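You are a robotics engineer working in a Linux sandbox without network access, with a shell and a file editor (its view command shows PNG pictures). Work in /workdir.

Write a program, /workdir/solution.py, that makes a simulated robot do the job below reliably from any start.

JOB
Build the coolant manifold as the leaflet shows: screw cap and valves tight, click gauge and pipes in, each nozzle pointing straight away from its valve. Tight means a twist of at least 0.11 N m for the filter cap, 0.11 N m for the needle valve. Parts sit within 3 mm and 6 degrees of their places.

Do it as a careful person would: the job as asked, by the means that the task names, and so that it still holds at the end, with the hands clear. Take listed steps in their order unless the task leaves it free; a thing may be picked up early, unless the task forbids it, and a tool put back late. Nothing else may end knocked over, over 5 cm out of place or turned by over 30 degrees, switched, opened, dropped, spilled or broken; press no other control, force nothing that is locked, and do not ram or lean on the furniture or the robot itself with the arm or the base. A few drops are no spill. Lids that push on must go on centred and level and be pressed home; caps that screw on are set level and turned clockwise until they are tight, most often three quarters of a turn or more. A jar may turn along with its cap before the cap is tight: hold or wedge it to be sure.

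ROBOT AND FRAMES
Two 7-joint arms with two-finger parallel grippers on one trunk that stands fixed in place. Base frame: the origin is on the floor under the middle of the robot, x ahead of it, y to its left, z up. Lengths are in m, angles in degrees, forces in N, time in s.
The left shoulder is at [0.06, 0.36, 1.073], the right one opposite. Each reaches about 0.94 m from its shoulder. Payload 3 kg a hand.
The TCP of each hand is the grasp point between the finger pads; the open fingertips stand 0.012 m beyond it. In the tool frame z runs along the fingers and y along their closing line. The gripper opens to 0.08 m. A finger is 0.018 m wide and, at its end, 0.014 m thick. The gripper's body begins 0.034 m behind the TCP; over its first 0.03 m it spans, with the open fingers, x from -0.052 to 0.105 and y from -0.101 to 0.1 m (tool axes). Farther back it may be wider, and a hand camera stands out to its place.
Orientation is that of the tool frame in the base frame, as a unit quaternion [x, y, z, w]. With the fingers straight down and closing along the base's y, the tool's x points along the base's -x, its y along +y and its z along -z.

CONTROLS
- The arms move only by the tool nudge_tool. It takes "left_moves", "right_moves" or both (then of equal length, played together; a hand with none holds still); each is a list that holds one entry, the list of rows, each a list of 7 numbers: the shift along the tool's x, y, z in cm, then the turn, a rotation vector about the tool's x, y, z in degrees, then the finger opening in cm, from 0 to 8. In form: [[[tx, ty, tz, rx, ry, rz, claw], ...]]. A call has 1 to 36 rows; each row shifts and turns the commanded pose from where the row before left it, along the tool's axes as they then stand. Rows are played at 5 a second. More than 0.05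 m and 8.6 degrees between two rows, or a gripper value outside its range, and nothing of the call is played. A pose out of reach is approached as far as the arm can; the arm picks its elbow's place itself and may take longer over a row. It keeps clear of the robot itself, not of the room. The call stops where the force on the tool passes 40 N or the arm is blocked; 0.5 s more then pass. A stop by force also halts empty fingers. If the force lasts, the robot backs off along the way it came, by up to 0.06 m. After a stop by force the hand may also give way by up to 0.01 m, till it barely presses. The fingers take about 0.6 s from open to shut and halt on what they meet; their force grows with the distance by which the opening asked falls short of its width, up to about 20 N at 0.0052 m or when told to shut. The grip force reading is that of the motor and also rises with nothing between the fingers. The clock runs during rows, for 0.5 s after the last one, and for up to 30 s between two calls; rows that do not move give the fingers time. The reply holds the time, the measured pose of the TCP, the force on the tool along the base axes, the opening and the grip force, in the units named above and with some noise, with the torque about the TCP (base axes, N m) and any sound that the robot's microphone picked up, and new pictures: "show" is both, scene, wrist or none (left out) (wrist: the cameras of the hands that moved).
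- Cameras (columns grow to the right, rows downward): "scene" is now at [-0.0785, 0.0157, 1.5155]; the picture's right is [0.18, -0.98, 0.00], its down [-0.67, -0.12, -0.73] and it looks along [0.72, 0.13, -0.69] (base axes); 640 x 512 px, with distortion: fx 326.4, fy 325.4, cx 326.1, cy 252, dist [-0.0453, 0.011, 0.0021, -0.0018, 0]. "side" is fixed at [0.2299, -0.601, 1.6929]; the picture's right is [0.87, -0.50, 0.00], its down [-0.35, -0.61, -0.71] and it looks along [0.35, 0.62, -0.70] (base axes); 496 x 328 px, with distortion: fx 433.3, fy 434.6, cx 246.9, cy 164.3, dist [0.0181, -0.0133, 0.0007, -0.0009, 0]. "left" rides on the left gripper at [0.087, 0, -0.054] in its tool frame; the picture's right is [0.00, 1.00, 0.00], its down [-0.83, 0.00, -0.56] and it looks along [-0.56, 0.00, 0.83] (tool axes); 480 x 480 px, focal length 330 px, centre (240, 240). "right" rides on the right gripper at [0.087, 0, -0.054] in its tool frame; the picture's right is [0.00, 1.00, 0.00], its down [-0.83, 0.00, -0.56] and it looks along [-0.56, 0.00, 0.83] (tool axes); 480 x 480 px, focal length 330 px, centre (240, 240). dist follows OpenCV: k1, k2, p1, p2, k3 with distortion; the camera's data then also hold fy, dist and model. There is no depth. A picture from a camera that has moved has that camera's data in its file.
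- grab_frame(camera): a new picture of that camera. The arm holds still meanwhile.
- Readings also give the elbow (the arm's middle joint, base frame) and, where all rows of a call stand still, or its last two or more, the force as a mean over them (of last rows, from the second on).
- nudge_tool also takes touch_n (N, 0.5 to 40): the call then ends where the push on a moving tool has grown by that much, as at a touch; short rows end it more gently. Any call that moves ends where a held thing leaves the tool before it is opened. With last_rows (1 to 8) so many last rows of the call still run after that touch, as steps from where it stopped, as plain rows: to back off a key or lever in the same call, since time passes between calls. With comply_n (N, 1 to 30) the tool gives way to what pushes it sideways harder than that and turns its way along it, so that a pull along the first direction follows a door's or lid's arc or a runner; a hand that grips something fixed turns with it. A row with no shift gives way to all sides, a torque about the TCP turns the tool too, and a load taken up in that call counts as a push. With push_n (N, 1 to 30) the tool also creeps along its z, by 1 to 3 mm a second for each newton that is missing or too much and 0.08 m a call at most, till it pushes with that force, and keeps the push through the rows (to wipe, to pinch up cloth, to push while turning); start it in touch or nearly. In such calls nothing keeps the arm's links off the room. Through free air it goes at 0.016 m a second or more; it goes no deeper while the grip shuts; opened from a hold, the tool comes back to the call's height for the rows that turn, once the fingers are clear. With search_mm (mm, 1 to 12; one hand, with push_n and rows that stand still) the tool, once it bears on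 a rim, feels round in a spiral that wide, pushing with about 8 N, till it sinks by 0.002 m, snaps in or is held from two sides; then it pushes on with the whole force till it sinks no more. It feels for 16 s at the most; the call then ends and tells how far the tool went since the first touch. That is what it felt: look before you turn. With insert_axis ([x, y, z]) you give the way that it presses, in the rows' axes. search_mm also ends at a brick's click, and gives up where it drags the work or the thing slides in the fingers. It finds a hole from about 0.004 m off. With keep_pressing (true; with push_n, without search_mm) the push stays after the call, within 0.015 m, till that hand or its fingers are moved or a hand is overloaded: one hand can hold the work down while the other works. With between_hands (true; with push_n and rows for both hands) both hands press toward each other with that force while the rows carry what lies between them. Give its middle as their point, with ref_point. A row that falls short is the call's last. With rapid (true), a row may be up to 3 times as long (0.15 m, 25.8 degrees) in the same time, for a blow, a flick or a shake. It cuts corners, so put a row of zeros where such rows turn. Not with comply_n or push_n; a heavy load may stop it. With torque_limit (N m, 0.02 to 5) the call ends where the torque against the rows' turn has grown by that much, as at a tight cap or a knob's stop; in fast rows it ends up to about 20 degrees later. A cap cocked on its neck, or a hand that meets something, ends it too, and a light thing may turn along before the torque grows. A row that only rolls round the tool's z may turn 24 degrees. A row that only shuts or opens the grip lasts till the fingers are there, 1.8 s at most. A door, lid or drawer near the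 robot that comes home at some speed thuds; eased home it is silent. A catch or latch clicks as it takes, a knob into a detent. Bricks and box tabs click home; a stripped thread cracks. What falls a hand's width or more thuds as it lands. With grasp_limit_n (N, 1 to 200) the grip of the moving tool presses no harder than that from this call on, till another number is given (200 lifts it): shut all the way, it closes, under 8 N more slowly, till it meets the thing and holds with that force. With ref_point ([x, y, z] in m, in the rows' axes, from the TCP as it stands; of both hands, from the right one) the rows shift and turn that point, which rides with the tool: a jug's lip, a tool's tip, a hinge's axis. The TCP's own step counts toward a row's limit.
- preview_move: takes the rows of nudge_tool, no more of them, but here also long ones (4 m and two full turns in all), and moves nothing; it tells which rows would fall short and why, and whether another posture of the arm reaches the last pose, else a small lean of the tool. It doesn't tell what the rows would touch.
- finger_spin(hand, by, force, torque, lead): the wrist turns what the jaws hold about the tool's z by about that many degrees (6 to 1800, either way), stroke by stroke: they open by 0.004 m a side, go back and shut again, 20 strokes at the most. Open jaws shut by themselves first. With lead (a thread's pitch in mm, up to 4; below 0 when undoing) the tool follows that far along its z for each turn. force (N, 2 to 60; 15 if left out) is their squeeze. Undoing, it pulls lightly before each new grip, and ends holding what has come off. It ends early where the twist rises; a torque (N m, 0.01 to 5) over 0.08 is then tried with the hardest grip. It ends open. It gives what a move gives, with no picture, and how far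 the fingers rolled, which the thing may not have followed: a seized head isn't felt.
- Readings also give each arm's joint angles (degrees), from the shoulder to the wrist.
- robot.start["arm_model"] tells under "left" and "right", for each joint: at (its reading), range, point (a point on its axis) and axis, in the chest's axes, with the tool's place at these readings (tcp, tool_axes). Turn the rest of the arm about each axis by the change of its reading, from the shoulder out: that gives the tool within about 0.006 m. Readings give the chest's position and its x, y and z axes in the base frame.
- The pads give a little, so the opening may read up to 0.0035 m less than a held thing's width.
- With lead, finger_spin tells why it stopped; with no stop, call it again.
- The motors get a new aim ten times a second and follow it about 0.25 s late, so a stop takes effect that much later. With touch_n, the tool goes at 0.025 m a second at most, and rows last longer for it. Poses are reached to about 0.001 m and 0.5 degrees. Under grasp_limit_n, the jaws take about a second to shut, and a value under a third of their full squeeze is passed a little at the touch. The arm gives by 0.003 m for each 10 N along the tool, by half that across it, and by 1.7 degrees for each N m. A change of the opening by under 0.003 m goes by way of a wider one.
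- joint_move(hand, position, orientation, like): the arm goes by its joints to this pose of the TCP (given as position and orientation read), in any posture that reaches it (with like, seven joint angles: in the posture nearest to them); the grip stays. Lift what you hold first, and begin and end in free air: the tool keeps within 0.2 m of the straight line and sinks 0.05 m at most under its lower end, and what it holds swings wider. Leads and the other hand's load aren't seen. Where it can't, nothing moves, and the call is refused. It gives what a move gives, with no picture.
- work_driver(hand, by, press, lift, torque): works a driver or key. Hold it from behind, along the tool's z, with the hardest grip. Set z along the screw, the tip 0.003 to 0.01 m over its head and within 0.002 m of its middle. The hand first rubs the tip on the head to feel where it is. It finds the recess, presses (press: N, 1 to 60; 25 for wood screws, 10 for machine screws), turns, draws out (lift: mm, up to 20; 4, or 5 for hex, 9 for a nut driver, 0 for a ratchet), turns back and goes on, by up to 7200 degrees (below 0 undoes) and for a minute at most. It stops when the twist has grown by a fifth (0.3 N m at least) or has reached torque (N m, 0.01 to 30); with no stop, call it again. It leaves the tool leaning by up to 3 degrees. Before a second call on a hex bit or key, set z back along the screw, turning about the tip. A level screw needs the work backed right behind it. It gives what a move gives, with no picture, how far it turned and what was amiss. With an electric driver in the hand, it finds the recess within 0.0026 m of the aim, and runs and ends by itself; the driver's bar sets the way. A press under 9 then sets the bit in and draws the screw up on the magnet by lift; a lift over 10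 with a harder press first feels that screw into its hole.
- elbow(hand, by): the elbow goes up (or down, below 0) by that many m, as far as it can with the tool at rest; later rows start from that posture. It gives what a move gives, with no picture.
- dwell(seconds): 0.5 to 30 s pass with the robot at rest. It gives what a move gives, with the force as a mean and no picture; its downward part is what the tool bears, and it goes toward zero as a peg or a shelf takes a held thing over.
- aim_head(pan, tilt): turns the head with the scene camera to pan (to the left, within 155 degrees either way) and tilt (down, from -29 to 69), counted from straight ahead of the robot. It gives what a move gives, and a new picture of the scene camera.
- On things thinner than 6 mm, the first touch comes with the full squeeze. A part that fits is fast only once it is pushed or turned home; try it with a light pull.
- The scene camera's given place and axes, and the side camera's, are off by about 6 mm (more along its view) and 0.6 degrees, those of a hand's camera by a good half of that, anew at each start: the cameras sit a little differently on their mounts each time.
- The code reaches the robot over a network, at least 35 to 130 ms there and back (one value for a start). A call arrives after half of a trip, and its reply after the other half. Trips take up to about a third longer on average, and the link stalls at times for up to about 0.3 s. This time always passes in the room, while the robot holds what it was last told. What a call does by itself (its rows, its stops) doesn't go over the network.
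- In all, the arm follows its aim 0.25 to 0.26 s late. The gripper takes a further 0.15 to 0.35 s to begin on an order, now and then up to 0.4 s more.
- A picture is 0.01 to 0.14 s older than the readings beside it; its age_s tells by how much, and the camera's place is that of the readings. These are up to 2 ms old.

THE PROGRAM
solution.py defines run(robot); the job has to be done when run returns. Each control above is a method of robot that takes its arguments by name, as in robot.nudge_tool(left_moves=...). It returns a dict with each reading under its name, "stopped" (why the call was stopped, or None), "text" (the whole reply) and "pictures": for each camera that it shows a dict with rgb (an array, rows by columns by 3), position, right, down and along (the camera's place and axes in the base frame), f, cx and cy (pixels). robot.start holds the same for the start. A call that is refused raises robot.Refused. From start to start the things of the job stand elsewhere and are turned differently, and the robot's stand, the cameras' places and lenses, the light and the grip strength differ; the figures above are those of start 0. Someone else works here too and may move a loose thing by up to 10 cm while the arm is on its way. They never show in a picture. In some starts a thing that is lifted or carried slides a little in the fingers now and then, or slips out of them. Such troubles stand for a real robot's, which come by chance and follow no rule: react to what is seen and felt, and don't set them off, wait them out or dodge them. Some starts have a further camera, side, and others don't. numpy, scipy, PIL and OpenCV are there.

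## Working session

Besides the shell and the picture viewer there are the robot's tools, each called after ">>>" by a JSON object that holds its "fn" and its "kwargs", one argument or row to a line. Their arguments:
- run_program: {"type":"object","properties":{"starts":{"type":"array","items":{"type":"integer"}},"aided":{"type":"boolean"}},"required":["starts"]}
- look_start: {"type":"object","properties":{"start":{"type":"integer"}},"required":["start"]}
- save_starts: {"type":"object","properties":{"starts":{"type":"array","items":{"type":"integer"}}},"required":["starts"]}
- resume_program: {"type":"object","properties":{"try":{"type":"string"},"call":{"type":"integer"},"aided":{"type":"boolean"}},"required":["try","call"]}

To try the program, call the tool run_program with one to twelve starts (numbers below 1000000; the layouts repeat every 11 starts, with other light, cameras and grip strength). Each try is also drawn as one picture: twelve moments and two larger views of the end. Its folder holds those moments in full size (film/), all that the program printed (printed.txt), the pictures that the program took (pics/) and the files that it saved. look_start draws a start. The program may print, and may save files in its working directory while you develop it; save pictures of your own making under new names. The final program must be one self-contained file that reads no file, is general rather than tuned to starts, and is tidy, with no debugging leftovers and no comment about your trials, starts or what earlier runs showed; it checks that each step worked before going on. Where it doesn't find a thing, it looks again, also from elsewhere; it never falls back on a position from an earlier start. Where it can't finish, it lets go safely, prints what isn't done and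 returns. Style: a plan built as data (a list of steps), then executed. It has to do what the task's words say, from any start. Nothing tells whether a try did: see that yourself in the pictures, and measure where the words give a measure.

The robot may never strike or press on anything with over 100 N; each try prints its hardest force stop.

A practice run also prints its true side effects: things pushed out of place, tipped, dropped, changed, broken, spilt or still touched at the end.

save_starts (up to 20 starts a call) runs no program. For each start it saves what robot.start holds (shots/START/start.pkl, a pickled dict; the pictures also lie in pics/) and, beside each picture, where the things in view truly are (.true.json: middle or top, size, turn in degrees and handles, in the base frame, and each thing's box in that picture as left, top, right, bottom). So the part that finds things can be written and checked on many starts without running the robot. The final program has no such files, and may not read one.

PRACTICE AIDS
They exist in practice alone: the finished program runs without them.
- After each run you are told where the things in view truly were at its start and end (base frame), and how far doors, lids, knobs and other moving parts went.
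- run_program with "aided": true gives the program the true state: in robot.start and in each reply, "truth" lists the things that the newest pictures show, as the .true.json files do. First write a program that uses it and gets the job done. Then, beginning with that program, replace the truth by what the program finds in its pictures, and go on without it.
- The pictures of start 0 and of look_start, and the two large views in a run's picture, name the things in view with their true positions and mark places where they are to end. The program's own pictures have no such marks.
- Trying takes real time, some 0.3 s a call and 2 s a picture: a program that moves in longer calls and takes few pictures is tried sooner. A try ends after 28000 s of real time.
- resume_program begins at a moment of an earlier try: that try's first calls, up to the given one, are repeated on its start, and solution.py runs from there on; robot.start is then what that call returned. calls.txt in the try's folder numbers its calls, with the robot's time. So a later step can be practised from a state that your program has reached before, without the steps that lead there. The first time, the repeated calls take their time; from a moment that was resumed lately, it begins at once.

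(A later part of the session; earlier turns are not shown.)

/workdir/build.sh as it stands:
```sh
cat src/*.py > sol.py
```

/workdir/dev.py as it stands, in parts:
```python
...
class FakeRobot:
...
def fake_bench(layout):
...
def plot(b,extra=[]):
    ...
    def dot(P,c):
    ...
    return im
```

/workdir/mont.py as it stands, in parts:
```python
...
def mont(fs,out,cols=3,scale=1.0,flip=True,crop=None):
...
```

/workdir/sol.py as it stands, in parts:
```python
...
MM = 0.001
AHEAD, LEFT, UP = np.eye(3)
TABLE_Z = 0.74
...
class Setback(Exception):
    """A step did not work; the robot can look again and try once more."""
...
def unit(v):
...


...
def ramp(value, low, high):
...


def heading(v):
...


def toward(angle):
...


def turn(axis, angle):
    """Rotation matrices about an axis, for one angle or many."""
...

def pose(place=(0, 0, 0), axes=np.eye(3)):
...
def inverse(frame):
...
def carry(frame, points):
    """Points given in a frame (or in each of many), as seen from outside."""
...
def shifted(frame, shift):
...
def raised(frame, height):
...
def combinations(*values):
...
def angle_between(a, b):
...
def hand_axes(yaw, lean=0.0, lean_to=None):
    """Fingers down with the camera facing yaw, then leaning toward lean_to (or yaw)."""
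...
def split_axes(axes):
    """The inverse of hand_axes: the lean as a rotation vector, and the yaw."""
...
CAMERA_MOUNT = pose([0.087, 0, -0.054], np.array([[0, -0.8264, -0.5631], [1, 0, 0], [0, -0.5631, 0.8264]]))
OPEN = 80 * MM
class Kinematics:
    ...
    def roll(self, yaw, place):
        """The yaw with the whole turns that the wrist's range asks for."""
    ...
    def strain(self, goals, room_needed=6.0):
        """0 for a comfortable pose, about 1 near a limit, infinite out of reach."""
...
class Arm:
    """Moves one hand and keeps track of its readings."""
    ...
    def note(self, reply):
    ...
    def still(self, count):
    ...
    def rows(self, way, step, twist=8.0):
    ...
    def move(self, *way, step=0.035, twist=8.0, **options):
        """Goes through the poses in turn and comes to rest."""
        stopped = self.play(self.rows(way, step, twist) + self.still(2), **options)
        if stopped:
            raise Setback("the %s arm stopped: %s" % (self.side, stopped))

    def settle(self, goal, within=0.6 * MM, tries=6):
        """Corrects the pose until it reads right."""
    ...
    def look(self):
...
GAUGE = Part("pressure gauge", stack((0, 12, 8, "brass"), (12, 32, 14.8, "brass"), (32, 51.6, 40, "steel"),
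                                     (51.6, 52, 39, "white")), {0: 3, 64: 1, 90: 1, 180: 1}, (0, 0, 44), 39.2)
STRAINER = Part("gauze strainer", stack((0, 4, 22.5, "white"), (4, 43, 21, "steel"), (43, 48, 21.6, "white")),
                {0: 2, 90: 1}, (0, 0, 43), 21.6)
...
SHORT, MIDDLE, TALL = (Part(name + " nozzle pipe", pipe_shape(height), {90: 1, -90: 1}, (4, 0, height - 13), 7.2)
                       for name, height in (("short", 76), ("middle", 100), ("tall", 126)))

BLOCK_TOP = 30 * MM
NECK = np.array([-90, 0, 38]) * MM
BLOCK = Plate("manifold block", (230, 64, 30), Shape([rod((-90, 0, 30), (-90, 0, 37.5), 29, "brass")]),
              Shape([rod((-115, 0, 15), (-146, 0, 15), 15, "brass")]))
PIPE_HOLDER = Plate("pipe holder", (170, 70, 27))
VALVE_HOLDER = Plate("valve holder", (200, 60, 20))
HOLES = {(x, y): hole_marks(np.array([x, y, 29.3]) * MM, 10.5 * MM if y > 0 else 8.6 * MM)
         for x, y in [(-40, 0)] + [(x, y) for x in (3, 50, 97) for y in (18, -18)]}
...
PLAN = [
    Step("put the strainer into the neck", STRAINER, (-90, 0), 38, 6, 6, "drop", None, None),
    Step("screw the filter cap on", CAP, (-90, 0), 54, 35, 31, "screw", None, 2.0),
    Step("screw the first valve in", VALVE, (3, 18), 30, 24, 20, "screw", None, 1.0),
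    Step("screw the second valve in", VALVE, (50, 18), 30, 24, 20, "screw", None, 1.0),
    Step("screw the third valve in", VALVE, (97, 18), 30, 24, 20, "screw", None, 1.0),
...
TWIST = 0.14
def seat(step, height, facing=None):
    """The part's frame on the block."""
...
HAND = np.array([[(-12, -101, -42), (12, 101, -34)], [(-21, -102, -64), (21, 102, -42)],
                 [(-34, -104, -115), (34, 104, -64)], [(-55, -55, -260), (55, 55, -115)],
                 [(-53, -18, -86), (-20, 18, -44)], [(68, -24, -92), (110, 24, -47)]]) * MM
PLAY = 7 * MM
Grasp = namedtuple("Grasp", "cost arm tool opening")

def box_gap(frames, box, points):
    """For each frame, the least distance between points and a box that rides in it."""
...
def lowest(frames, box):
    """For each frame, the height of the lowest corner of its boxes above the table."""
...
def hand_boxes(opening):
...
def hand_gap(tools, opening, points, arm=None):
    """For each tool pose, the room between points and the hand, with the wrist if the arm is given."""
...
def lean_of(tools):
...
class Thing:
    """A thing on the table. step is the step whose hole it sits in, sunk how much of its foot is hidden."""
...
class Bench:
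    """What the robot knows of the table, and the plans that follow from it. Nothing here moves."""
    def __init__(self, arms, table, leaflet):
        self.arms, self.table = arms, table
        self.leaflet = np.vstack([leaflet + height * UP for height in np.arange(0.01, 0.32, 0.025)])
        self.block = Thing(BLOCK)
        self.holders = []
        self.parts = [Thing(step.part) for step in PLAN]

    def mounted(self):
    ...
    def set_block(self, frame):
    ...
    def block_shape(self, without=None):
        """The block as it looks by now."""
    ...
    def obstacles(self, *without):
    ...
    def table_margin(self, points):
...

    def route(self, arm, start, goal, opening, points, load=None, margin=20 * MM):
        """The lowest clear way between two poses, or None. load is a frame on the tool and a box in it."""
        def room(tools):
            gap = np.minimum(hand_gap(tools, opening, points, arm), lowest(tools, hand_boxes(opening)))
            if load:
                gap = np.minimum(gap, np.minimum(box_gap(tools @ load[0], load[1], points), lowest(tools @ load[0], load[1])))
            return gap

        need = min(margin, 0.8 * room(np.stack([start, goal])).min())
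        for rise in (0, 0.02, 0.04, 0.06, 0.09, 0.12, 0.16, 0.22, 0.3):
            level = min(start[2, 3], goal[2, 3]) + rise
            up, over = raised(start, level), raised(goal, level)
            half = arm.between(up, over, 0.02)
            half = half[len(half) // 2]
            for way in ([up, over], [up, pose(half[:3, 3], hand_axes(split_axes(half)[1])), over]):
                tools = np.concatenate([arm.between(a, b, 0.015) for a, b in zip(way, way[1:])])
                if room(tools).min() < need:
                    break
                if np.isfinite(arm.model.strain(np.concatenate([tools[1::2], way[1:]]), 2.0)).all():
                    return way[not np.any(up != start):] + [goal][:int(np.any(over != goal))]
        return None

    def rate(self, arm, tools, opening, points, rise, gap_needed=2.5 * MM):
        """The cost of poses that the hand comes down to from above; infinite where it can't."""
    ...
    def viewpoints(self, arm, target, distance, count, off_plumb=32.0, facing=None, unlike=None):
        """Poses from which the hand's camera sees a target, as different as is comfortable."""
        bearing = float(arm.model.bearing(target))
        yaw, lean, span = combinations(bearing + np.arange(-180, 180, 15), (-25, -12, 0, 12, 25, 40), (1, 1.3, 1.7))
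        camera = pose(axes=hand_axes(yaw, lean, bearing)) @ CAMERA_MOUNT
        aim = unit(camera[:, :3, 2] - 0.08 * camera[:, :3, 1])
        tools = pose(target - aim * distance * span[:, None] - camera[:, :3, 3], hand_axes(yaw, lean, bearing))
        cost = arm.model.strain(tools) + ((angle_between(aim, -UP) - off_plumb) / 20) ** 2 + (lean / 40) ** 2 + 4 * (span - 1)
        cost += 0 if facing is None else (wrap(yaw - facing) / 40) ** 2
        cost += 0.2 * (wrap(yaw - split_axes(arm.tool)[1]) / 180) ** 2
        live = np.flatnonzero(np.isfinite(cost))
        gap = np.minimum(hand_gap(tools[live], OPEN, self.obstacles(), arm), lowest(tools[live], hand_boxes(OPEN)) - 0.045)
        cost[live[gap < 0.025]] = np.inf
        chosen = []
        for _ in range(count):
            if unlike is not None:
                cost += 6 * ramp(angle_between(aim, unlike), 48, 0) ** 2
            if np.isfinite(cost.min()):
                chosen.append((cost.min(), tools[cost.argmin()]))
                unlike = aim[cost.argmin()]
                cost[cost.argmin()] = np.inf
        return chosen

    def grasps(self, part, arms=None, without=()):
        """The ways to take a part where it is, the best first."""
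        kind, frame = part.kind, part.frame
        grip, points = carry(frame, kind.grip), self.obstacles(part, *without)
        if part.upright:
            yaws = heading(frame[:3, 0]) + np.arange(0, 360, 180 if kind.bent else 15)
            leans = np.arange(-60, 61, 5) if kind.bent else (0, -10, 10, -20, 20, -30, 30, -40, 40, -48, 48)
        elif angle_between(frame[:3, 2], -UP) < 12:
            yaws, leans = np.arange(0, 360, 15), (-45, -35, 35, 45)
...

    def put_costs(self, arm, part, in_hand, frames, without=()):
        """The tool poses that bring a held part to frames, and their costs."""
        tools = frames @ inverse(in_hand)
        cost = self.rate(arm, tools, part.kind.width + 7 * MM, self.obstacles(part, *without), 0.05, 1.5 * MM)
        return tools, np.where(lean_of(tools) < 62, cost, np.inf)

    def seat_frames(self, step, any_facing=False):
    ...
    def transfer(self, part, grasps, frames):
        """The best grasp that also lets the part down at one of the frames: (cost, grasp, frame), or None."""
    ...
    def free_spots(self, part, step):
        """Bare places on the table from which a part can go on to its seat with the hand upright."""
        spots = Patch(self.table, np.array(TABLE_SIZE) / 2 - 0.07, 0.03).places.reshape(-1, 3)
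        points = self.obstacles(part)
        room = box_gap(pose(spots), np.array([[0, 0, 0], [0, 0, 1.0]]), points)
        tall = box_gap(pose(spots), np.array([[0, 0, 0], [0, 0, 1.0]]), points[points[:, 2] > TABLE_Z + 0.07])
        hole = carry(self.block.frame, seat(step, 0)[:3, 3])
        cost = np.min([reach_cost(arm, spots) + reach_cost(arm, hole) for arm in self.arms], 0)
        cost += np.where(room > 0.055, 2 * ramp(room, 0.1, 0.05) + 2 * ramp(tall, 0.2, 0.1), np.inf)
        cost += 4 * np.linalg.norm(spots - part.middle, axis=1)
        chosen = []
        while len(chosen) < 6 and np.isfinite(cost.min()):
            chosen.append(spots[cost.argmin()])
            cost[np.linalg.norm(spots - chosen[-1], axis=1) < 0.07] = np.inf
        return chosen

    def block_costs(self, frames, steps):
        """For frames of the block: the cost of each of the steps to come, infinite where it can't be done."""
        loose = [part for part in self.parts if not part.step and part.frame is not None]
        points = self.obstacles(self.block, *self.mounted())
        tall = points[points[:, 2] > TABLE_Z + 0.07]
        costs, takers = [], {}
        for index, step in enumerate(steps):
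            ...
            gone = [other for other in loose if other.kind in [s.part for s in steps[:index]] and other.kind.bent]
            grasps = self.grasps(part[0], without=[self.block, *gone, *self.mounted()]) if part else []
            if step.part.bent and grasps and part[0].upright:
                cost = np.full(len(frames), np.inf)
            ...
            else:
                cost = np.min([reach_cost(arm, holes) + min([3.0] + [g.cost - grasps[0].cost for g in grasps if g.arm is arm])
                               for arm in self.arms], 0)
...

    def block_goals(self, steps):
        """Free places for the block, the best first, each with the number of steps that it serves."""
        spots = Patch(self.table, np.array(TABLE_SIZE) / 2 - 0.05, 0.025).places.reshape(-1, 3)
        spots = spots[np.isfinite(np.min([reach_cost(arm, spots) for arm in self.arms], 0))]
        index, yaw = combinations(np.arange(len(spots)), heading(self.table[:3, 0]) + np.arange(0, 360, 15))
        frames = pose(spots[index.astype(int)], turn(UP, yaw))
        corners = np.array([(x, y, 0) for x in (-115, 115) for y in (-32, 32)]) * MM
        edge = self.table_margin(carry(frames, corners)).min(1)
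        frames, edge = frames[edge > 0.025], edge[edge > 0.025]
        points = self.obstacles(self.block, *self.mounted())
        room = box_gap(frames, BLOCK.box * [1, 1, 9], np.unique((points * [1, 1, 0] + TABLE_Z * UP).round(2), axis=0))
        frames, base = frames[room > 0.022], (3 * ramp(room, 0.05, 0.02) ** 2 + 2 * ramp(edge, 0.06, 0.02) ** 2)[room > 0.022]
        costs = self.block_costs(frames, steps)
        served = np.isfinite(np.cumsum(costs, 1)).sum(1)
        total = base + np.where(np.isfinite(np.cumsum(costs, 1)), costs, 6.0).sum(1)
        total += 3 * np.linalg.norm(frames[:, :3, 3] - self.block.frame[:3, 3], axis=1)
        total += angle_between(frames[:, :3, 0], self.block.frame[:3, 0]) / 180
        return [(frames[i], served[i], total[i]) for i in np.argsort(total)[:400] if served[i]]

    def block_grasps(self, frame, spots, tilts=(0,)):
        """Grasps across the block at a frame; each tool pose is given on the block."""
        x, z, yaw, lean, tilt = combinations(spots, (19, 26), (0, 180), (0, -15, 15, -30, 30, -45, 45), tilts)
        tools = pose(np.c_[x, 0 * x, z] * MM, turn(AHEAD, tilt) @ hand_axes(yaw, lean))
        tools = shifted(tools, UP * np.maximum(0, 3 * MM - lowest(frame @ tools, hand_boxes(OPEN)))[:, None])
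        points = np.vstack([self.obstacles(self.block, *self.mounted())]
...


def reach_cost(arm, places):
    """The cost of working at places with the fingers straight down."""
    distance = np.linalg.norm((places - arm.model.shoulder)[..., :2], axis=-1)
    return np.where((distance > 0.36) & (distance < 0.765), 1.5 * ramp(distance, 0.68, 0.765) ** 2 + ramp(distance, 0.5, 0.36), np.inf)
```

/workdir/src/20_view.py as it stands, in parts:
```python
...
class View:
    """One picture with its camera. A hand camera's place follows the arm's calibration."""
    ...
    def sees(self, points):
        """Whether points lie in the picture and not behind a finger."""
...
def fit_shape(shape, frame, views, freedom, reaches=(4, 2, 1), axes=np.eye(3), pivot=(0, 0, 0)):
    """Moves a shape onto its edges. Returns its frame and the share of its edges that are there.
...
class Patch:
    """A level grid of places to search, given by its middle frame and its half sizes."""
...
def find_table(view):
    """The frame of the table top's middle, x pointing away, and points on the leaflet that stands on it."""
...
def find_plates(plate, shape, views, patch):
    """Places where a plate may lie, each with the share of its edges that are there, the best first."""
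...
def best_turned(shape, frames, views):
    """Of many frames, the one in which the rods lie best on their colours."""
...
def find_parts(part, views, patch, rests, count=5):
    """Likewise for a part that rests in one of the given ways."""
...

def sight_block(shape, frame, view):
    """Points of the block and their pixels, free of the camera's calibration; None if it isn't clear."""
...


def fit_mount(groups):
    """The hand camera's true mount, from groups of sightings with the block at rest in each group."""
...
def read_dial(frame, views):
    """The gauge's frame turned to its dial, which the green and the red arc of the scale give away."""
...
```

View /workdir/pics/m1.png

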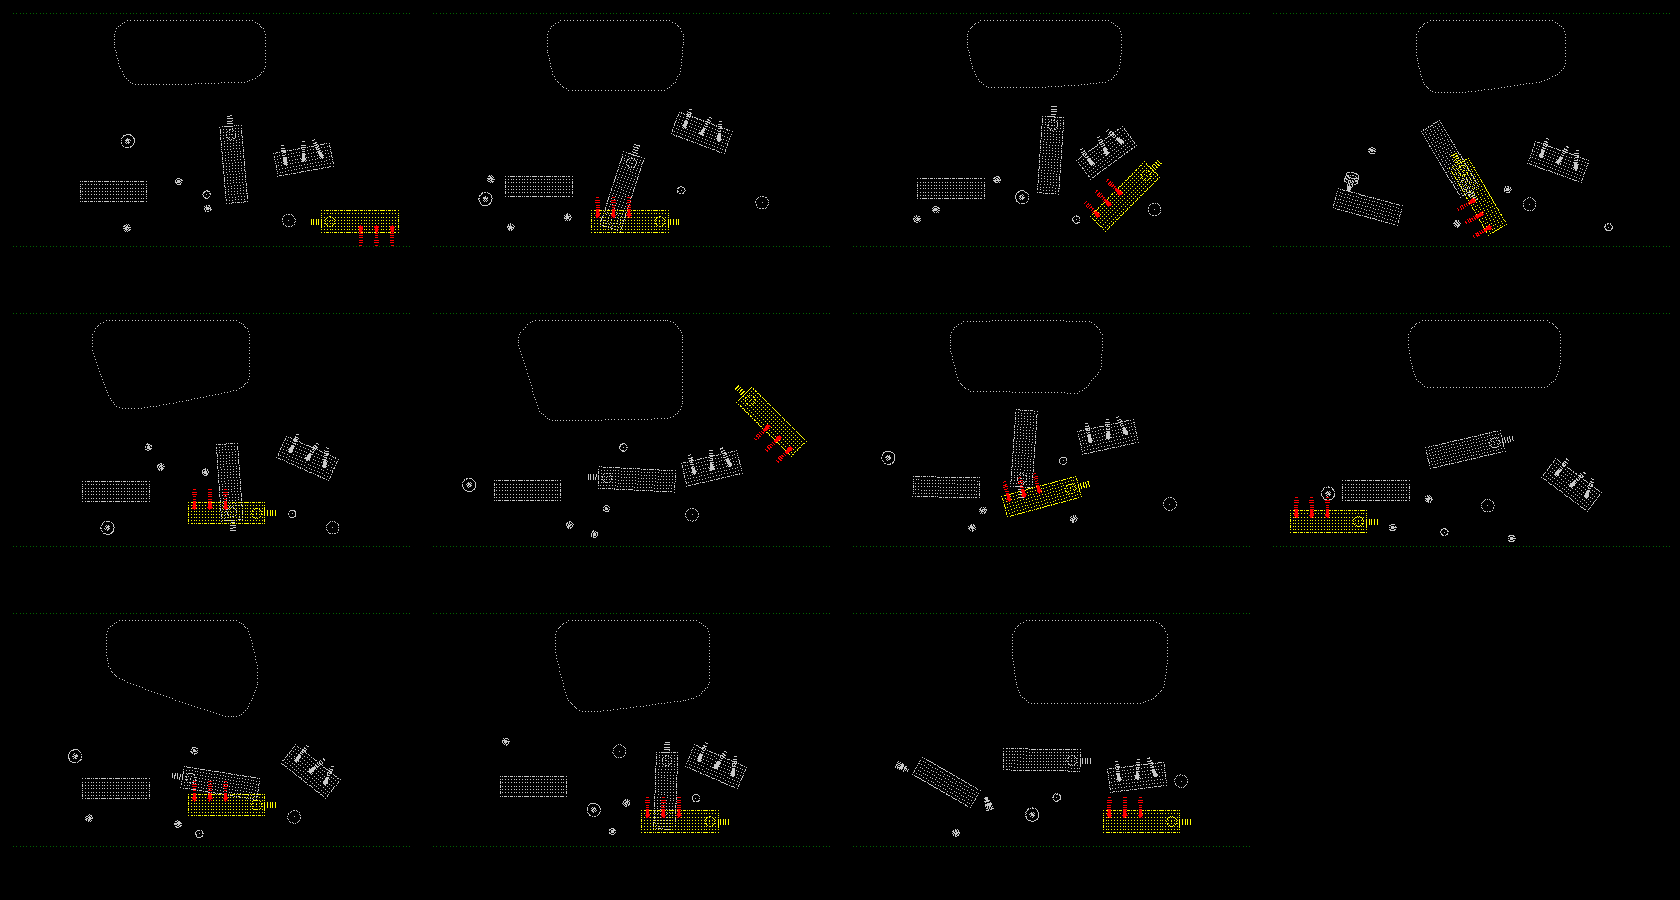

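```bash
cd /workdir; python - <<'E'
s=open('src/30_bench.py').read()
s=s.replace('Grasp = namedtuple("Grasp", "cost arm tool opening")','''PLUMB = np.array([[0, 0, 0], [0, 0, 1.0]])

# sure: the grasp tells how the part is turned about its axis, so that the part can be made fast from it.
Grasp = namedtuple("Grasp", "cost arm tool opening sure")''')
s=s.replace("np.array([[0, 0, 0], [0, 0, 1.0]]), ","PLUMB, ")
a=s.index("    def grasps(self"); b=s.index("    def put_costs")
s=s[:a]+'''    def grasps(self, part, without=(), on_stem=False):
        """The ways to take a part where it is, the best first."""
        kind, frame = part.kind, part.frame
        on_stem = kind.bent and (on_stem or not part.upright)
        grip = carry(frame, UP * max(42 * MM, kind.grip[2] - 18 * MM) if on_stem else kind.grip)
        if part.upright:
            yaws = heading(frame[:3, 0]) + np.arange(0, 360, 180 if kind.bent and not on_stem else 15)
            leans = np.arange(-60, 61, 5) if kind.bent else (0, -10, 10, -20, 20, -30, 30, -40, 40, -48, 48)
        elif angle_between(frame[:3, 2], -UP) < 12:
            yaws, leans = np.arange(0, 360, 15), (-45, 45)
        else:
            yaws, leans = heading(frame[:3, 2]) + np.array([0, 180]), np.arange(-50, 51, 5)
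        yaw, lean = combinations(yaws, leans)
        axes = hand_axes(yaw, lean)
        points, own = self.obstacles(part, *without), carry(frame, kind.points)
        found = []
        for play, penalty in ((7 * MM, 0.0), (4 * MM, 1.0)):
            opening = kind.width + 1 * MM + 2 * play
            tools = pose(grip - 4 * MM * axes[:, :, 2], axes)
            tools = shifted(tools, UP * np.maximum(0, 1.6 * MM - lowest(tools, hand_boxes(opening)[len(HAND):]))[:, None])
            tilt = angle_between(-axes[:, :, 2], frame[:3, 2])
            base = penalty + (tilt / 40) ** 2 + (lean / 60) ** 2 + 0.5 * (tilt > 5)
            base[hand_gap(tools, opening, own) < 2 * MM] = np.inf
            if on_stem:
                base[hand_gap(tools, kind.width, own[kind.points[:, 0] > 9 * MM]) < 1.5 * MM] = np.inf
            elif kind.bent:
                base += 0.8 * (axes[:, :, 0] @ frame[:3, 0] > 0)
            for arm in self.arms:
                cost = base + self.rate(arm, tools, opening, points, 0.045)
                found += [Grasp(c, arm, tool, opening, part.upright and not on_stem) for c, tool in zip(cost, tools) if np.isfinite(c)]
            if found and min(grasp.cost for grasp in found) < 2:
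                break
        return sorted(found, key=lambda grasp: grasp.cost)

'''+s[b:]
s=s.replace("PLAY = 7 * MM\n","")
s=s.replace('''lowest(tools[live], hand_boxes(OPEN)) - 0.045)''','''lowest(tools[live], hand_boxes(OPEN)) - self.unknown)''')
s=s.replace('''        self.holders = []
''','''        self.holders = []
        self.unknown = TALL.box[1, 2] + 0.01
''')
a=s.index("    def block_goals"); b=s.index("    def block_grasps")
s=s[:a]+'''    def block_goals(self, steps):
        """Free places for the block, the best first: (frame, the number of steps that it serves, cost).

        Its own place is among them, and comes cheaper by the trouble of a move.
        """
        spots = Patch(self.table @ pose(-0.15 * AHEAD), (0.15, 0.55), 0.025).places.reshape(-1, 3)
        spots = spots[np.isfinite(np.min([reach_cost(arm, spots) for arm in self.arms], 0))]
        index, yaw = combinations(np.arange(len(spots)), heading(self.table[:3, 0]) + np.arange(0, 360, 15))
        frames = pose(spots[index.astype(int)], turn(UP, yaw))
        edge = self.table_margin(carry(frames, np.c_[(*combinations((-115, 115), (-32, 32), [0]),)] * MM)).min(1)
        frames, edge = frames[edge > 0.025], edge[edge > 0.025]
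        points = self.obstacles(self.block, *self.mounted()) * [1, 1, 0] + TABLE_Z * UP
        room = box_gap(frames, BLOCK.box, np.unique((points * 2).round(2) / 2, axis=0))
        trouble = (MOVE_COST + 4 * ramp(room, 0.05, 0.02) ** 2 + 2 * ramp(edge, 0.06, 0.02) ** 2
                   + 4 * np.linalg.norm(frames[:, :3, 3] - self.block.frame[:3, 3], axis=1)
                   + angle_between(frames[:, :3, 0], self.block.frame[:3, 0]) / 180)
        frames = np.concatenate([self.block.frame[None], frames[room > 0.025]])
        left = np.arange(len(steps))[::-1]
        total = np.cumsum(self.block_costs(frames, steps), 1) + (left > 0) * (MOVE_COST + 2 + 0.6 * left)
        total += np.append(0, trouble[room > 0.025])[:, None]
        order = [i for i in np.argsort(total.min(1)) if np.isfinite(total[i].min())]
        return [(frames[i] if i else self.block.frame, total[i].argmin() + 1, total[i].min()) for i in order]

'''+s[b:]
s=s.replace("PLUMB = np","MOVE_COST = 3.0\nPLUMB = np")
s=s.replace('''            grasps = self.grasps(part[0], without=[self.block, *gone, *self.mounted()]) if part else []
            if step.part.bent and grasps and part[0].upright:''','''            gone += [self.block, *self.mounted()]
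            grasps = (self.grasps(part[0], gone) or self.grasps(part[0], gone, True)) if part else []
            if step.part.bent and grasps and grasps[0].sure:''')
s=s.replace("min([3.0] + [g.cost - grasps[0].cost for g in grasps if g.arm is arm])","min([5.0 if grasps else 0.0] + [g.cost - grasps[0].cost for g in grasps if g.arm is arm])")
s=s.replace('''

def reach_cost(''','''
    def plan_carry(self, goals):
        """How to lift the block to one of the goals: (grasp, the tool's pose there, steps served), or None."""
        tools, here = self.block_grasps(self.block.frame, [BLOCK_BALANCE])
        if not np.isfinite(here).any():
            return None
        options, tried = [], []
        for frame, served, cost in goals:
            if len(tried) > 60 or (options and cost > min(option[0] for option in options) - np.min(here) - 0.5):
                break
            if frame is self.block.frame or any(np.abs(frame - other)[:3].dot([0.1, 0.1, 0, 1]).max() < 0.03 for other in tried):
                continue
            tried.append(frame)
            both = np.array(here) + self.block_grasps(frame, [BLOCK_BALANCE])[1]
            options += [(cost + both[side, i], self.arms[side], tools[i], frame, served) for side, i in np.argwhere(np.isfinite(both))]
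        points = self.obstacles(self.block, *self.mounted())
        for cost, arm, tool, frame, served in sorted(options, key=lambda option: option[0])[:20]:
            start, goal = self.block.frame @ tool, frame @ tool
            if self.route(arm, shifted(start, 8 * MM * UP), shifted(goal, 8 * MM * UP), 0.064, points, (inverse(tool), BLOCK.box)):
                return Grasp(cost, arm, start, OPEN, True), goal, served
        return None

    def plan_pull(self):
        """How to draw a block that is too far for lifting nearer: (grasp, the tool's pose then), or None."""
        tools, costs = self.block_grasps(self.block.frame, np.arange(-100, 101, 20), (0, -8, 8, -14, 14))
        points = self.obstacles(self.block, *self.mounted())
        best = (0.015, None)
        for arm, cost in zip(self.arms, costs):
            if np.isfinite(cost.min()):
                tool = self.block.frame @ tools[cost.argmin()]
                for aside in (0, -25, 25, -50, 50):
                    shifts = toward(arm.model.bearing(self.block.frame[:3, 3]) + 180 + aside) * np.arange(0, 0.091, 0.01)[:, None]
                    room = box_gap(shifted(self.block.frame[None].repeat(len(shifts), 0), shifts), BLOCK.box, points)
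                    clear = (room > min(0.015, room[0] - 1 * MM)) & (hand_gap(pose(tool[:3, 3] + shifts, tool[:3, :3]), 0.07, points, arm) > 4 * MM)
                    clear &= np.isfinite(arm.model.strain(pose(tool[:3, 3] + shifts, tool[:3, :3])))
                    shift = shifts[max(0, np.cumprod(clear).sum() - 1)]
                    gain = np.linalg.norm(shift) * math.cos(math.radians(aside)) / (1 + cost.min() / 10)
                    if gain > best[0]:
                        best = (gain, (Grasp(cost.min(), arm, tool, OPEN, False), shifted(tool, shift)))
        return best[1]


def reach_cost(''')
open('src/30_bench.py','w').write(s)
s=open('src/15_shapes.py').read()
s=s.replace("BLOCK_TOP = 30 * MM\nNECK = np.array([-90, 0, 38]) * MM\n","BLOCK_BALANCE = -2.0\n")
open('src/15_shapes.py','w').write(s)
E
cat > src/40_scout.py <<'E'
# ---------------------------------------------------------------- moving about and looking

GOOD_FIT = 0.42


class Scout:
    """Takes the hands about the table, and keeps the bench's picture of it true."""

    def __init__(self, robot):
        self.robot = robot
        self.arms = [Arm(robot, side) for side in ("left", "right")]
        self.pan = float(robot.start["head pan, tilt"][0])
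        self.bench = None
        self.busy = None
        self.held = None
        self.sightings = {arm: [] for arm in self.arms}

    def park(self, arm):
        side = 1 if arm.side == "left" else -1
        bearing = self.pan + 55 * side
        goal = pose((arm.model.shoulder + 0.40 * toward(bearing)) * [1, 1, 0] + 1.12 * UP, hand_axes(bearing - 45 * side))
        if arm is self.busy:
            self.go(arm, goal)
        else:
            arm.move(raised(arm.tool, 1.1), goal)
        self.busy = None

    def go(self, arm, goal, without=(), step=0.035):
        """Takes a hand, and what it holds, to a pose by a clear way. The other hand makes room."""
        if self.busy not in (None, arm):
            self.park(self.busy)
        self.busy = arm
        load = None
        if self.held:
            without, load = (*without, self.held.thing), (self.held.frame, self.held.thing.kind.box)
        points = self.bench.obstacles(*without)
        way = self.bench.route(arm, arm.tool, goal, max(arm.width, arm.opening), points, load)
        if way is None:
            top = pose((arm.model.shoulder + 0.55 * toward(arm.model.bearing(goal[:3, 3]))) * [1, 1, 0] + 1.03 * UP,
                       hand_axes(split_axes(goal)[1]))
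            way = [raised(arm.tool, 0.96), top, raised(goal, 0.96), goal]
        arm.move(*way, step=step)

    def look_at(self, target, distance, count=1, arm=None, **wishes):
        """Pictures of a place from different sides, by the given hand or the one that has it easiest."""
        arms = [self.held.arm] if self.held else [arm] if arm else [a for a in self.arms if self.sightings[a]] or self.arms
        options = [(self.bench.viewpoints(arm, target, distance, count, **wishes), arm) for arm in arms]
        poses, arm = min(options, key=lambda o: sum(cost - 50 for cost, _ in o[0]) + 0.7 * (o[1] is not self.busy))
        views = []
        for _, tool in sorted(poses, key=lambda p: arm.model.roll(split_axes(p[1])[1], target)):
            if not self.held:
                arm.opening = OPEN
            try:
                self.go(arm, tool)
            except Setback as trouble:
                if "out of reach" not in str(trouble):
                    raise
            views.append(arm.look())
        return views

    def sweep(self, aside=0.0, distance=0.40):
        """Pictures of all the front of the table."""
        facing = heading(self.bench.table[:3, 0]) + aside
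        return [view for y in np.linspace(0.48, -0.48, 6) for view in self.look_at(
            carry(self.bench.table, [-0.13, y, 0.03]), distance, off_plumb=22.0, facing=facing)]

    @property
    def front(self):
        return Patch(self.bench.table @ pose(-0.11 * AHEAD), (0.24, 0.6))

    def calibrate(self, arm, distance):
        """Works out from the block's holes how the hand's camera really sits."""
        bench = self.bench
        views = self.look_at(bench.block.middle, distance, 3, arm)
        if views and not self.see_block(views, 0.25):
            raise Setback("the block is not where it was")
        seen = [sighting for sighting in (sight_block(bench.block_shape(), bench.block.frame, view) for view in views) if sighting]
        if len(seen) > 1:
            mount, miss = fit_mount(self.sightings[arm] + [(bench.block.frame, seen)])
            if miss > 0.8:
                raise Setback("the pictures of the block don't agree")
            arm.mount = mount
            self.sightings[arm].append((bench.block.frame, seen))
            self.see_block(views)

    def survey(self):
        """Finds the table and everything on it."""
        for arm in self.arms:
            self.park(arm)
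        table, leaflet = find_table(View(self.robot.aim_head(pan=self.pan, tilt=40)["pictures"]["scene"]))
        bench = self.bench = Bench(self.arms, table, leaflet)
        views = self.sweep()
        if not self.spot_block(views, self.front):
            self.find_block()
        for arm in self.arms[::-1]:
            for _ in range(3):
                try:
                    self.calibrate(arm, 0.25)
                    break
                except Setback:
                    self.find_block()
        bench.arms = [arm for arm in self.arms if self.sightings[arm]]
        for aside in (50, -50, None):
            self.spot_holders(views, self.front)
            self.spot_parts([part for part in bench.parts if part.frame is None], views, self.front)
            if aside is None or (len(bench.holders) == 2 and all(part.frame is not None for part in bench.parts)):
                break
            views = self.sweep(aside, 0.34)
        bench.unknown = 0.045

    def see_block(self, views, least=GOOD_FIT, without=None):
        """Measures the block near where it was; tells whether it is there."""
        bench = self.bench
        frame, quality = fit_shape(bench.block_shape(without), bench.block.frame, views, [10, 10, 0, 0, 0, 3], (8, 5, 3, 2, 1, 1))
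        log("block", quality, frame, bench.block.frame)
        if quality > least:
            bench.set_block(frame)
        return quality > least

    def spot_block(self, views, patch):
        bench = self.bench
        known = bench.block.frame is not None
        found = find_plates(BLOCK, bench.block_shape() if known else sum(HOLES.values(), BLOCK.shape), views, patch)
        if found and found[0][1] > 0.5:
            bench.set_block(found[0][0])
            return True
        return False

    def find_block(self):
        """Looks for the block round where it was, then all over the table."""
        block = self.bench.block
        if block.frame is not None:
            views = self.look_at(block.middle, 0.32, 1, off_plumb=20.0)
            if self.see_block(views, 0.6) or self.spot_block(views, Patch(block.frame, (0.3, 0.3))):
                return
        for aside in (40, -40):
            if self.spot_block(self.sweep(aside), self.front):
                return
        raise Setback("the block is not to be found")

    def spot_holders(self, views, patch):
        """Finds the two holders, and the pipes that stand in theirs."""
        bench = self.bench
        for plate in (VALVE_HOLDER, PIPE_HOLDER):
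            found = [frame for frame, quality in find_plates(plate, plate.shape, views, patch)
                     if quality > 0.62 and np.linalg.norm(frame[:3, 3] - bench.block.frame[:3, 3]) > 0.06]
            if found:
                bench.holders = [holder for holder in bench.holders if holder.kind is not plate] + [Thing(plate, found[0])]
        pipes = [part for part in bench.parts if part.kind.bent and not part.step and (part.frame is None or part.sunk)]
        for holder in bench.holders:
            if holder.kind is PIPE_HOLDER and pipes:
                close = self.look_at(holder.middle + 0.05 * UP, 0.30, 2, off_plumb=45.0)
                for pipe, (frame, quality) in zip(pipes, find_pipes([pipe.kind for pipe in pipes], holder.frame, close)):
                    log(pipe.kind.name, quality, frame, pipe.frame)
                    pipe.frame, pipe.sunk = (frame, 20 * MM) if quality > GOOD_FIT else (None, 0.0)

    def spot_parts(self, wanted, views, patch, level=0.0):
        """Looks for parts in pictures, and gives those that are found their frames."""
        bench = self.bench
        hits = [(quality, frame, kind) for kind in {part.kind: None for part in wanted} for frame, quality in find_parts(
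            kind, views, patch, [(shifted(rest, level * UP), key) for rest, key in kind.rests], 6) if quality > GOOD_FIT]
        wanted = list(wanted)
        for quality, frame, kind in sorted(hits, key=lambda hit: -hit[0]):
            part = next((part for part in wanted if part.kind is kind), None)
            middle = carry(frame, kind.points.mean(0))
            if part and box_gap(pose(middle)[None], np.zeros((2, 3)), bench.obstacles(*wanted))[0] > 8 * MM and bench.in_the_open(middle):
                log(kind.name, quality, frame, part.frame)
                part.frame, part.sunk = frame, 0.0
                wanted.remove(part)
        return not wanted

    def see_part(self, part, views):
        """Measures a part near where it was; tells whether it is there."""
        kind = part.kind
        if len(views) < 2:
            freedom = [5, 5, 0, 0, 0, 0 if part.upright and not kind.bent else 8]
        elif part.upright and not part.sunk:
            freedom = [5, 5, 0, 0, 0, 0]
        else:
            freedom = [5, 5, 1.5, 3, 3, 8]
        frame, quality = fit_shape(kind.shape.above(part.sunk), part.frame, views, freedom, (6, 4, 2, 1, 1), pivot=kind.grip)
        log(kind.name, quality, frame, part.frame)
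        if quality > GOOD_FIT:
            part.frame = read_dial(frame, views) if kind is GAUGE and part.upright else frame
        return quality > GOOD_FIT

    def find_part(self, part):
        """Looks for a part round where it was, then all over the table."""
        part.step, searches = None, []
        if part.frame is not None:
            place = part.middle * [1, 1, 0] + (TABLE_Z + 0.02) * UP
            searches.append(lambda: (self.look_at(place, 0.30, 2, off_plumb=25.0), Patch(pose(place), (0.22, 0.22))))
        searches += [lambda aside=aside: (self.sweep(aside, 0.36), self.front) for aside in (0, 50, -50)]
        for search in searches:
            views, patch = search()
            if not self.see_block(views) and any(view.sees(self.bench.block.middle) for view in views):
                self.spot_block(views, patch)
            if part.kind.bent and part.sunk:
                self.spot_holders(views, patch)
                if part.frame is not None:
                    return
            if any(self.spot_parts([part], views, patch, level) for level in (0.0, 0.03, 0.02)):
                return
        part.frame = None
        raise Setback("the %s is not to be found" % part.kind.name)


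E
python - <<'E'
s=open('/workdir/src/20_view.py').read()
s=s.replace('''def sight_block(''','''def find_pipes(kinds, holder, views):
    """The frame and quality of each kind of pipe, in whichever of the holder's holes it stands."""
    fits = {}
    for kind, x in itertools.product(kinds, (-55, 0, 55)):
        shape = kind.shape.above(20 * MM)
        frames = holder @ pose(np.array([x, 0, 6]) * MM, turn(UP, np.arange(0, 360, 4.0)))
        fits[kind, x] = fit_shape(shape, best_turned(shape, frames, views), views, [4, 4, 1, 2, 2, 8], (5, 3, 2, 1, 1))
    holes = max(itertools.permutations((-55, 0, 55), len(kinds)), key=lambda xs: sum(fits[pair][1] for pair in zip(kinds, xs)))
    return [fits[pair] for pair in zip(kinds, holes)]


def sight_block(''')
open('/workdir/src/20_view.py','w').write(s)
s=open('/workdir/src/30_bench.py').read()
s=s.replace('''    def route(self''','''    def in_the_open(self, place):
        """Whether a place is on the table and not behind the leaflet's foot."""
        hidden = len(self.leaflet) and cv2.pointPolygonTest(cv2.convexHull(np.float32(self.leaflet[:, :2])), tuple(place[:2]), False) > 0
        return self.table_margin(place) > -0.01 and not hidden

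    def route(self''')
open('/workdir/src/30_bench.py','w').write(s)
E
cat > src/50_build.py <<'E'
# ---------------------------------------------------------------- building

# frame: the held thing's frame on the tool.
Held = namedtuple("Held", "arm thing frame sure")
HOVER = 45 * MM


def between_pads(frame, kind, sure):
    """A part's frame on the tool once the pads have centred it and squared it up."""
    z = unit(frame[:3, 2] * [1, 0, 1])
    x = frame[:3, 0] * ([1, 0, 1] if kind.bent and sure else 1)
    x = unit(x - z * (x @ z))
    axes = np.column_stack([x, np.cross(z, x), z])
    touch = UP * inverse(frame)[2, 3]
    return pose(carry(frame, touch) * [1, 0, 1] - axes @ touch, axes)


class Builder(Scout):
    """Does the steps of the plan."""

    def __init__(self, robot):
        super().__init__(robot)
        self.served = []

    # ---- the hand's small moves

    def feel(self, arm, goal, force, step=2.5 * MM):
        """Goes straight to a pose unless it touches something; tells whether it did."""
        stopped = arm.play(arm.rows([goal], step) + arm.still(1), touch_n=force)
        log("feel", stopped, arm.force)
        if stopped and "touch" not in stopped:
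            raise Setback("the %s arm stopped: %s" % (arm.side, stopped))
        return bool(stopped)

    def press(self, arm, force, seconds, **options):
        arm.play(arm.still(round(5 * seconds)), push_n=force, insert_axis=(-UP @ arm.tool[:3, :3]).tolist(), **options)
        log("press", arm.reply["stopped"], arm.force, arm.heard)

    def close_on(self, arm, tool, width, slack=2.5 * MM):
        """Comes down to a pose with the fingers open and shuts them on something of a known width."""
        arm.settle(raised(tool, arm.tool[2, 3]), 1.2 * MM)
        if self.feel(arm, shifted(tool, 1.5 * MM * UP), 5, 4 * MM):
            raise Setback("the fingers met something on their way down")
        arm.settle(tool)
        if abs(arm.grip(0) - width) > slack:
            raise Setback("the fingers closed to %.1f mm instead of %.1f" % (arm.width / MM, width / MM))

    def let_go(self, arm, play=3.5 * MM, rise=HOVER):
        self.held = None
        arm.grip(arm.width + 2 * play)
        arm.move(shifted(arm.tool, rise * UP), step=0.012)

    # ---- the block

    def grip_block(self, grasp):
        arm, block = grasp.arm, self.bench.block
        on_block = inverse(block.frame) @ grasp.tool
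        arm.opening = OPEN
        self.go(arm, shifted(grasp.tool, 0.06 * UP))
        if not self.see_block([arm.look()]):
            raise Setback("the block is not where it was")
        self.close_on(arm, block.frame @ on_block, 64 * MM, 3 * MM if grasp.sure else 9 * MM)
        self.held = Held(arm, block, inverse(arm.tool) @ block.frame, True)

    def release_block(self):
        arm = self.held.arm
        if lowest((arm.tool @ self.held.frame)[None], BLOCK.box)[0] > 1 * MM:
            self.feel(arm, shifted(arm.tool, (TABLE_Z - 1 * MM - (arm.tool @ self.held.frame)[2, 3]) * UP), 8)
        frame = arm.tool @ self.held.frame
        self.bench.set_block(pose(frame[:3, 3] * [1, 1, 0] + TABLE_Z * UP, turn(UP, heading(frame[:3, 0]))))
        self.let_go(arm, 0.01, 0.06)

    def place_block(self, steps):
        """Sees to it that the block lies where the hands can work on it."""
        bench = self.bench
        goals = bench.block_goals(steps)
        carry_plan = None if goals and goals[0][0] is bench.block.frame else bench.plan_carry(goals)
        staying = [served for frame, served, _ in goals if frame is bench.block.frame]
        if carry_plan:
            grasp, goal, served = carry_plan
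            arm = grasp.arm
            log("carry", grasp.cost, goal, grasp.tool, served)
            self.grip_block(grasp)
            arm.move(shifted(arm.tool, 10 * MM * UP), step=3 * MM)
            log("lifted", arm.force, arm.reply[arm.side + "_ft_torque"])
            self.go(arm, shifted(goal, 10 * MM * UP), bench.mounted(), step=0.02)
            self.release_block()
            self.served = steps[:served]
            self.calibrate(arm, 0.19)
        elif staying:
            self.served = steps[:staying[0]]
        else:
            pull = bench.plan_pull()
            if not pull:
                raise Setback("there is no way to bring the block within reach")
            grasp, goal = pull
            log("pull", grasp.cost, goal, grasp.tool)
            self.grip_block(grasp)
            grasp.arm.move(shifted(grasp.arm.tool, goal[:3, 3] - grasp.tool[:3, 3]), step=6 * MM)
            self.release_block()
            self.find_block()

    # ---- the parts

    def table_frames(self, part, step, upright=True):
        rest = next(rest for rest, _ in part.kind.rests if (rest[2, 2] > 0.99) == upright)
        return [pose(spot * [1, 1, 0], turn(UP, np.arange(0, 360, 15.0))) @ rest for spot in self.bench.free_spots(part, step)]

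    def choose_grasp(self, part, step):
        """A grasp that goes straight to the seat if there is one, else one that gets the part nearer to it."""
        bench = self.bench
        grasps = bench.grasps(part)
        plan = bench.transfer(part, [grasp for grasp in grasps if grasp.sure or step.facing is None], bench.seat_frames(step))
        if part.step:
            return plan and plan[1]
        if not plan or plan[0] > 9:
            grasps = sorted(grasps + bench.grasps(part, on_stem=True), key=lambda g: g.cost) if part.kind.bent and part.upright else grasps
            other = bench.transfer(part, grasps, bench.seat_frames(step, True))
            plan = other if other and (not plan or other[0] + 4 < plan[0]) else plan
        for upright in (False,) if part.kind.bent else (True, False):
            for frames in () if plan else self.table_frames(part, step, upright):
                plan = plan or bench.transfer(part, grasps, frames)
        return plan and plan[1]

    def take(self, part, step):
        """Measures a part from two sides and picks it up."""
        grasp = self.choose_grasp(part, step)
        if not grasp:
            self.served = []
            raise Setback("there is no way to take the %s" % part.kind.name)
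        arm, planned = grasp.arm, part.frame
        views = self.look_at(part.middle, 0.24 if part.kind.bent else 0.19, 1, arm, unlike=(grasp.tool @ CAMERA_MOUNT)[:3, 2])
        for hovering in (False, True):
            if hovering:
                arm.opening = grasp.opening
                self.go(arm, shifted(tool, HOVER * UP))
                views.append(arm.look())
            if views and not self.see_part(part, views):
                return self.find_part(part)
            axis = 0 if abs(planned[2, 2]) > 0.95 else 2
            spin = turn(UP, heading(part.frame[:3, axis]) - heading(planned[:3, axis]) if axis or part.kind.bent else 0.0)
            tool = pose(carry(part.frame @ inverse(planned), grasp.tool[:3, 3]), spin @ grasp.tool[:3, :3])
            if part.kind is GAUGE and not axis:
                tool = shifted(grasp.tool, part.frame[:3, 3] - planned[:3, 3])
            tool = shifted(tool, UP * max(0.0, 1.5 * MM - lowest(tool[None], hand_boxes(grasp.opening))[0]))
            if np.linalg.norm(tool[:3, 3] - grasp.tool[:3, 3]) > 8 * MM or angle_between(part.frame[:3, 0], planned[:3, 0]) > 15:
                return None
        log("grasp", grasp.cost, arm.side, lean_of(tool), grasp.sure)
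        self.close_on(arm, tool, part.kind.width)
        in_hand = between_pads(inverse(arm.tool) @ part.frame, part.kind, grasp.sure)
        dump("closed", arm, part, in_hand)
        if part.step and self.feel(arm, shifted(arm.tool, 5 * MM * UP), 3, 1 * MM):
            self.let_go(arm)
            part.fast = True
            return None
        self.held = Held(arm, part, in_hand, grasp.sure)
        rise = part.sunk + 25 * MM
        part.step, part.sunk = None, 0.0
        arm.move(shifted(arm.tool, rise * UP), step=6 * MM)
        return None

    def see_held(self, view):
        """Measures how the part now sits between the pads."""
        arm, part, in_hand, sure = self.held
        frame, quality = fit_shape(part.kind.shape, view.tool @ in_hand, [view], [3, 0.5, 3, 0, 3, 0], (6, 4, 2, 1, 0.7, 0.7),
                                   view.tool[:3, :3], inverse(in_hand)[:3, 3])
        log("held", quality, inverse(view.tool) @ frame, in_hand)
        dump("held", arm, part, in_hand, view)
        if quality > GOOD_FIT and (np.linalg.norm((frame - view.tool @ in_hand)[:3, 3]) > 2 * MM):
            self.held = Held(arm, part, inverse(view.tool) @ frame, sure)

    def tool_for(self, frame):
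        return frame @ inverse(self.held.frame)

    def put(self, step):
        """Brings the held part to its seat, or, where that can't be done, to a better place on the table."""
        bench = self.bench
        arm, part, in_hand, sure = self.held
        for any_facing in (False, True) if sure or step.facing is None else (True,):
            frames = bench.seat_frames(step, any_facing)
            _, cost = bench.put_costs(arm, part, in_hand, frames)
            if np.isfinite(cost.min()):
                facing = heading((inverse(bench.block.frame) @ frames[cost.argmin()])[:3, 0])
                return self.insert(step, facing, not any_facing)
        return self.set_down(step)

    def set_down(self, step):
        arm, part, in_hand, _ = self.held
        for upright in (False,) if part.kind.bent else (True, False):
            for frames in self.table_frames(part, step, upright):
                _, cost = self.bench.put_costs(arm, part, in_hand, shifted(frames, 2 * MM * UP))
                if np.isfinite(cost.min()):
                    frame = frames[cost.argmin()]
                    self.go(arm, self.tool_for(shifted(frame, 15 * MM * UP)))
                    self.see_held(arm.look())
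                    arm.settle(self.tool_for(shifted(frame, 5 * MM * UP)))
                    self.feel(arm, self.tool_for(shifted(frame, -1 * MM * UP)), 1.5, 0.7 * MM)
                    part.frame = frame
                    return self.let_go(arm, 6 * MM)
        raise Setback("there is no place to put the %s" % part.kind.name)

    def insert(self, step, facing, for_good):
        """Lets the held part down into its hole and, if it is held right for that, makes it fast."""
        bench = self.bench
        arm, part = self.held[:2]

        def above(height):
            return self.tool_for(bench.block.frame @ seat(step, height, facing))

        def foot():
            return ((arm.tool @ self.held.frame)[2, 3] - TABLE_Z) / MM

        self.go(arm, above(step.rim + 15), step=0.025)
        view, planned = arm.look(), above(0)
        self.see_held(view)
        if not self.see_block([view]):
            return self.find_block()
        if np.linalg.norm((above(0) - planned)[:2, 3]) > 10 * MM:
            return None
        arm.heard = ""
        arm.settle(above(step.rim + 5), 0.5 * MM)
        self.feel(arm, above(step.rest + (0 if for_good else 1)), 3, 1.5 * MM)
        log("down", foot())
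        if foot() > (step.rim + step.rest) / 2:
            self.press(arm, 8 if for_good else 2, 2, search_mm=4)
            log("searched", foot(), arm.reply["text"][-300:])
        if for_good and step.fastening == "click" and "snap" not in arm.heard:
            self.press(arm, 12, 2)
        log("in", foot(), arm.heard)
        if foot() > step.rest + 3:
            arm.move(shifted(arm.tool, (step.rim + 15 - foot()) * MM * UP), step=5 * MM)
            raise Setback("the %s doesn't go into its hole" % part.kind.name)
        part.step, part.fast = step, step.fastening == "drop" or "snap" in arm.heard
        self.seat_part(part, step.home if part.fast else step.rest, facing)
        if step.fastening == "screw" and lean_of(arm.tool) < 3:
            self.held = None
            return self.spin(arm, part)
        return self.let_go(arm)

    def seat_part(self, part, height, facing=None):
        part.frame = self.bench.block.frame @ seat(part.step, height, facing)
        part.sunk = max(0.0, (38 if part.kind is STRAINER else 30) - height) * MM

    def screw(self, part):
        """Takes a part that sits on its thread with the hand upright, and screws it tight."""
        bench, kind = self.bench, part.kind
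        tools = pose(carry(part.frame, kind.grip) + 4 * MM * UP, hand_axes(np.arange(0, 360, 15.0)))
        opening = kind.width + 12 * MM
        costs = np.array([bench.rate(arm, tools, opening, bench.obstacles(part), HOVER) + 0.5 * (arm is not self.busy) for arm in bench.arms])
        if not np.isfinite(costs.min()):
            self.served = []
            raise Setback("the %s is out of reach for screwing" % kind.name)
        side, index = np.unravel_index(costs.argmin(), costs.shape)
        arm, on_block = bench.arms[side], inverse(bench.block.frame) @ tools[index]
        arm.opening = opening
        self.go(arm, shifted(tools[index], HOVER * UP))
        if not self.see_block([arm.look()]):
            return self.find_block()
        self.close_on(arm, bench.block.frame @ on_block, kind.width)
        return self.spin(arm, part)

    def spin(self, arm, part):
        step = part.step
        for _ in range(3):
            reply = arm.note(self.robot.finger_spin(hand=arm.side, by=1800, force=15, torque=TWIST, lead=step.lead))
            log("spin", reply["stopped"], reply.get("fingers rolled"), reply.get("strokes"), arm.tool[:3, 3], arm.width, arm.heard)
            if reply["stopped"]:
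                break
        arm.opening = arm.width
        part.fast = "torque asked for" in str(reply["stopped"])
        self.seat_part(part, step.home if part.fast else step.rest)
        self.let_go(arm, 2 * MM)

    def check(self, part):
        """Looks whether a part sits at its place, and notes how it does sit."""
        bench, step = self.bench, part.step
        views = self.look_at(part.middle, 0.21, 1, self.busy, off_plumb=40.0)
        if not self.see_block(views, without=part):
            self.find_block()
            views = self.look_at(part.middle, 0.21, 1, off_plumb=40.0)
            self.see_block(views, without=part)
        frame, quality = fit_shape(part.kind.shape.above(part.sunk), part.frame, views, [0.3, 0.3, 4, 0, 0, 10 * part.kind.bent], (5, 3, 2, 1, 1))
        log("check", quality, frame, part.frame)
        dump("check", self.busy, part, part.frame, views[0])
        if quality < GOOD_FIT:
            part.fast = False
            return self.find_part(part)
        part.frame = read_dial(frame, views) if part.kind is GAUGE else frame
        off = inverse(bench.block.frame @ seat(step, step.home)) @ part.frame
        log("off", off[2, 3], heading(off[:3, 0]))
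        if off[2, 3] > 2.5 * MM:
            part.fast = False
        return None

    def part_for(self, step):
        bench = self.bench
        if self.held:
            return self.held.thing
        own = [part for part in bench.parts if part.step is step]
        loose = [part for part in bench.parts if part.kind is step.part and not part.step]
        hole = carry(bench.block.frame, seat(step, 0)[:3, 3])
        return (own or sorted(loose, key=lambda part: 9 if part.frame is None else np.linalg.norm(part.middle - hole)))[0]

    def advance(self, step):
        """Does the next thing that a step needs; tells whether the step is done."""
        part = self.part_for(step)
        if self.held:
            self.put(step)
        elif part.frame is None:
            self.find_part(part)
        elif step not in self.served:
            self.place_block(PLAN[PLAN.index(step):])
        elif part.step and step.fastening == "screw":
            self.screw(part)
        else:
            self.take(part, step)
        if part.step and not self.held:
            self.check(part)
        return part.step is step and part.fast

    def recover(self):
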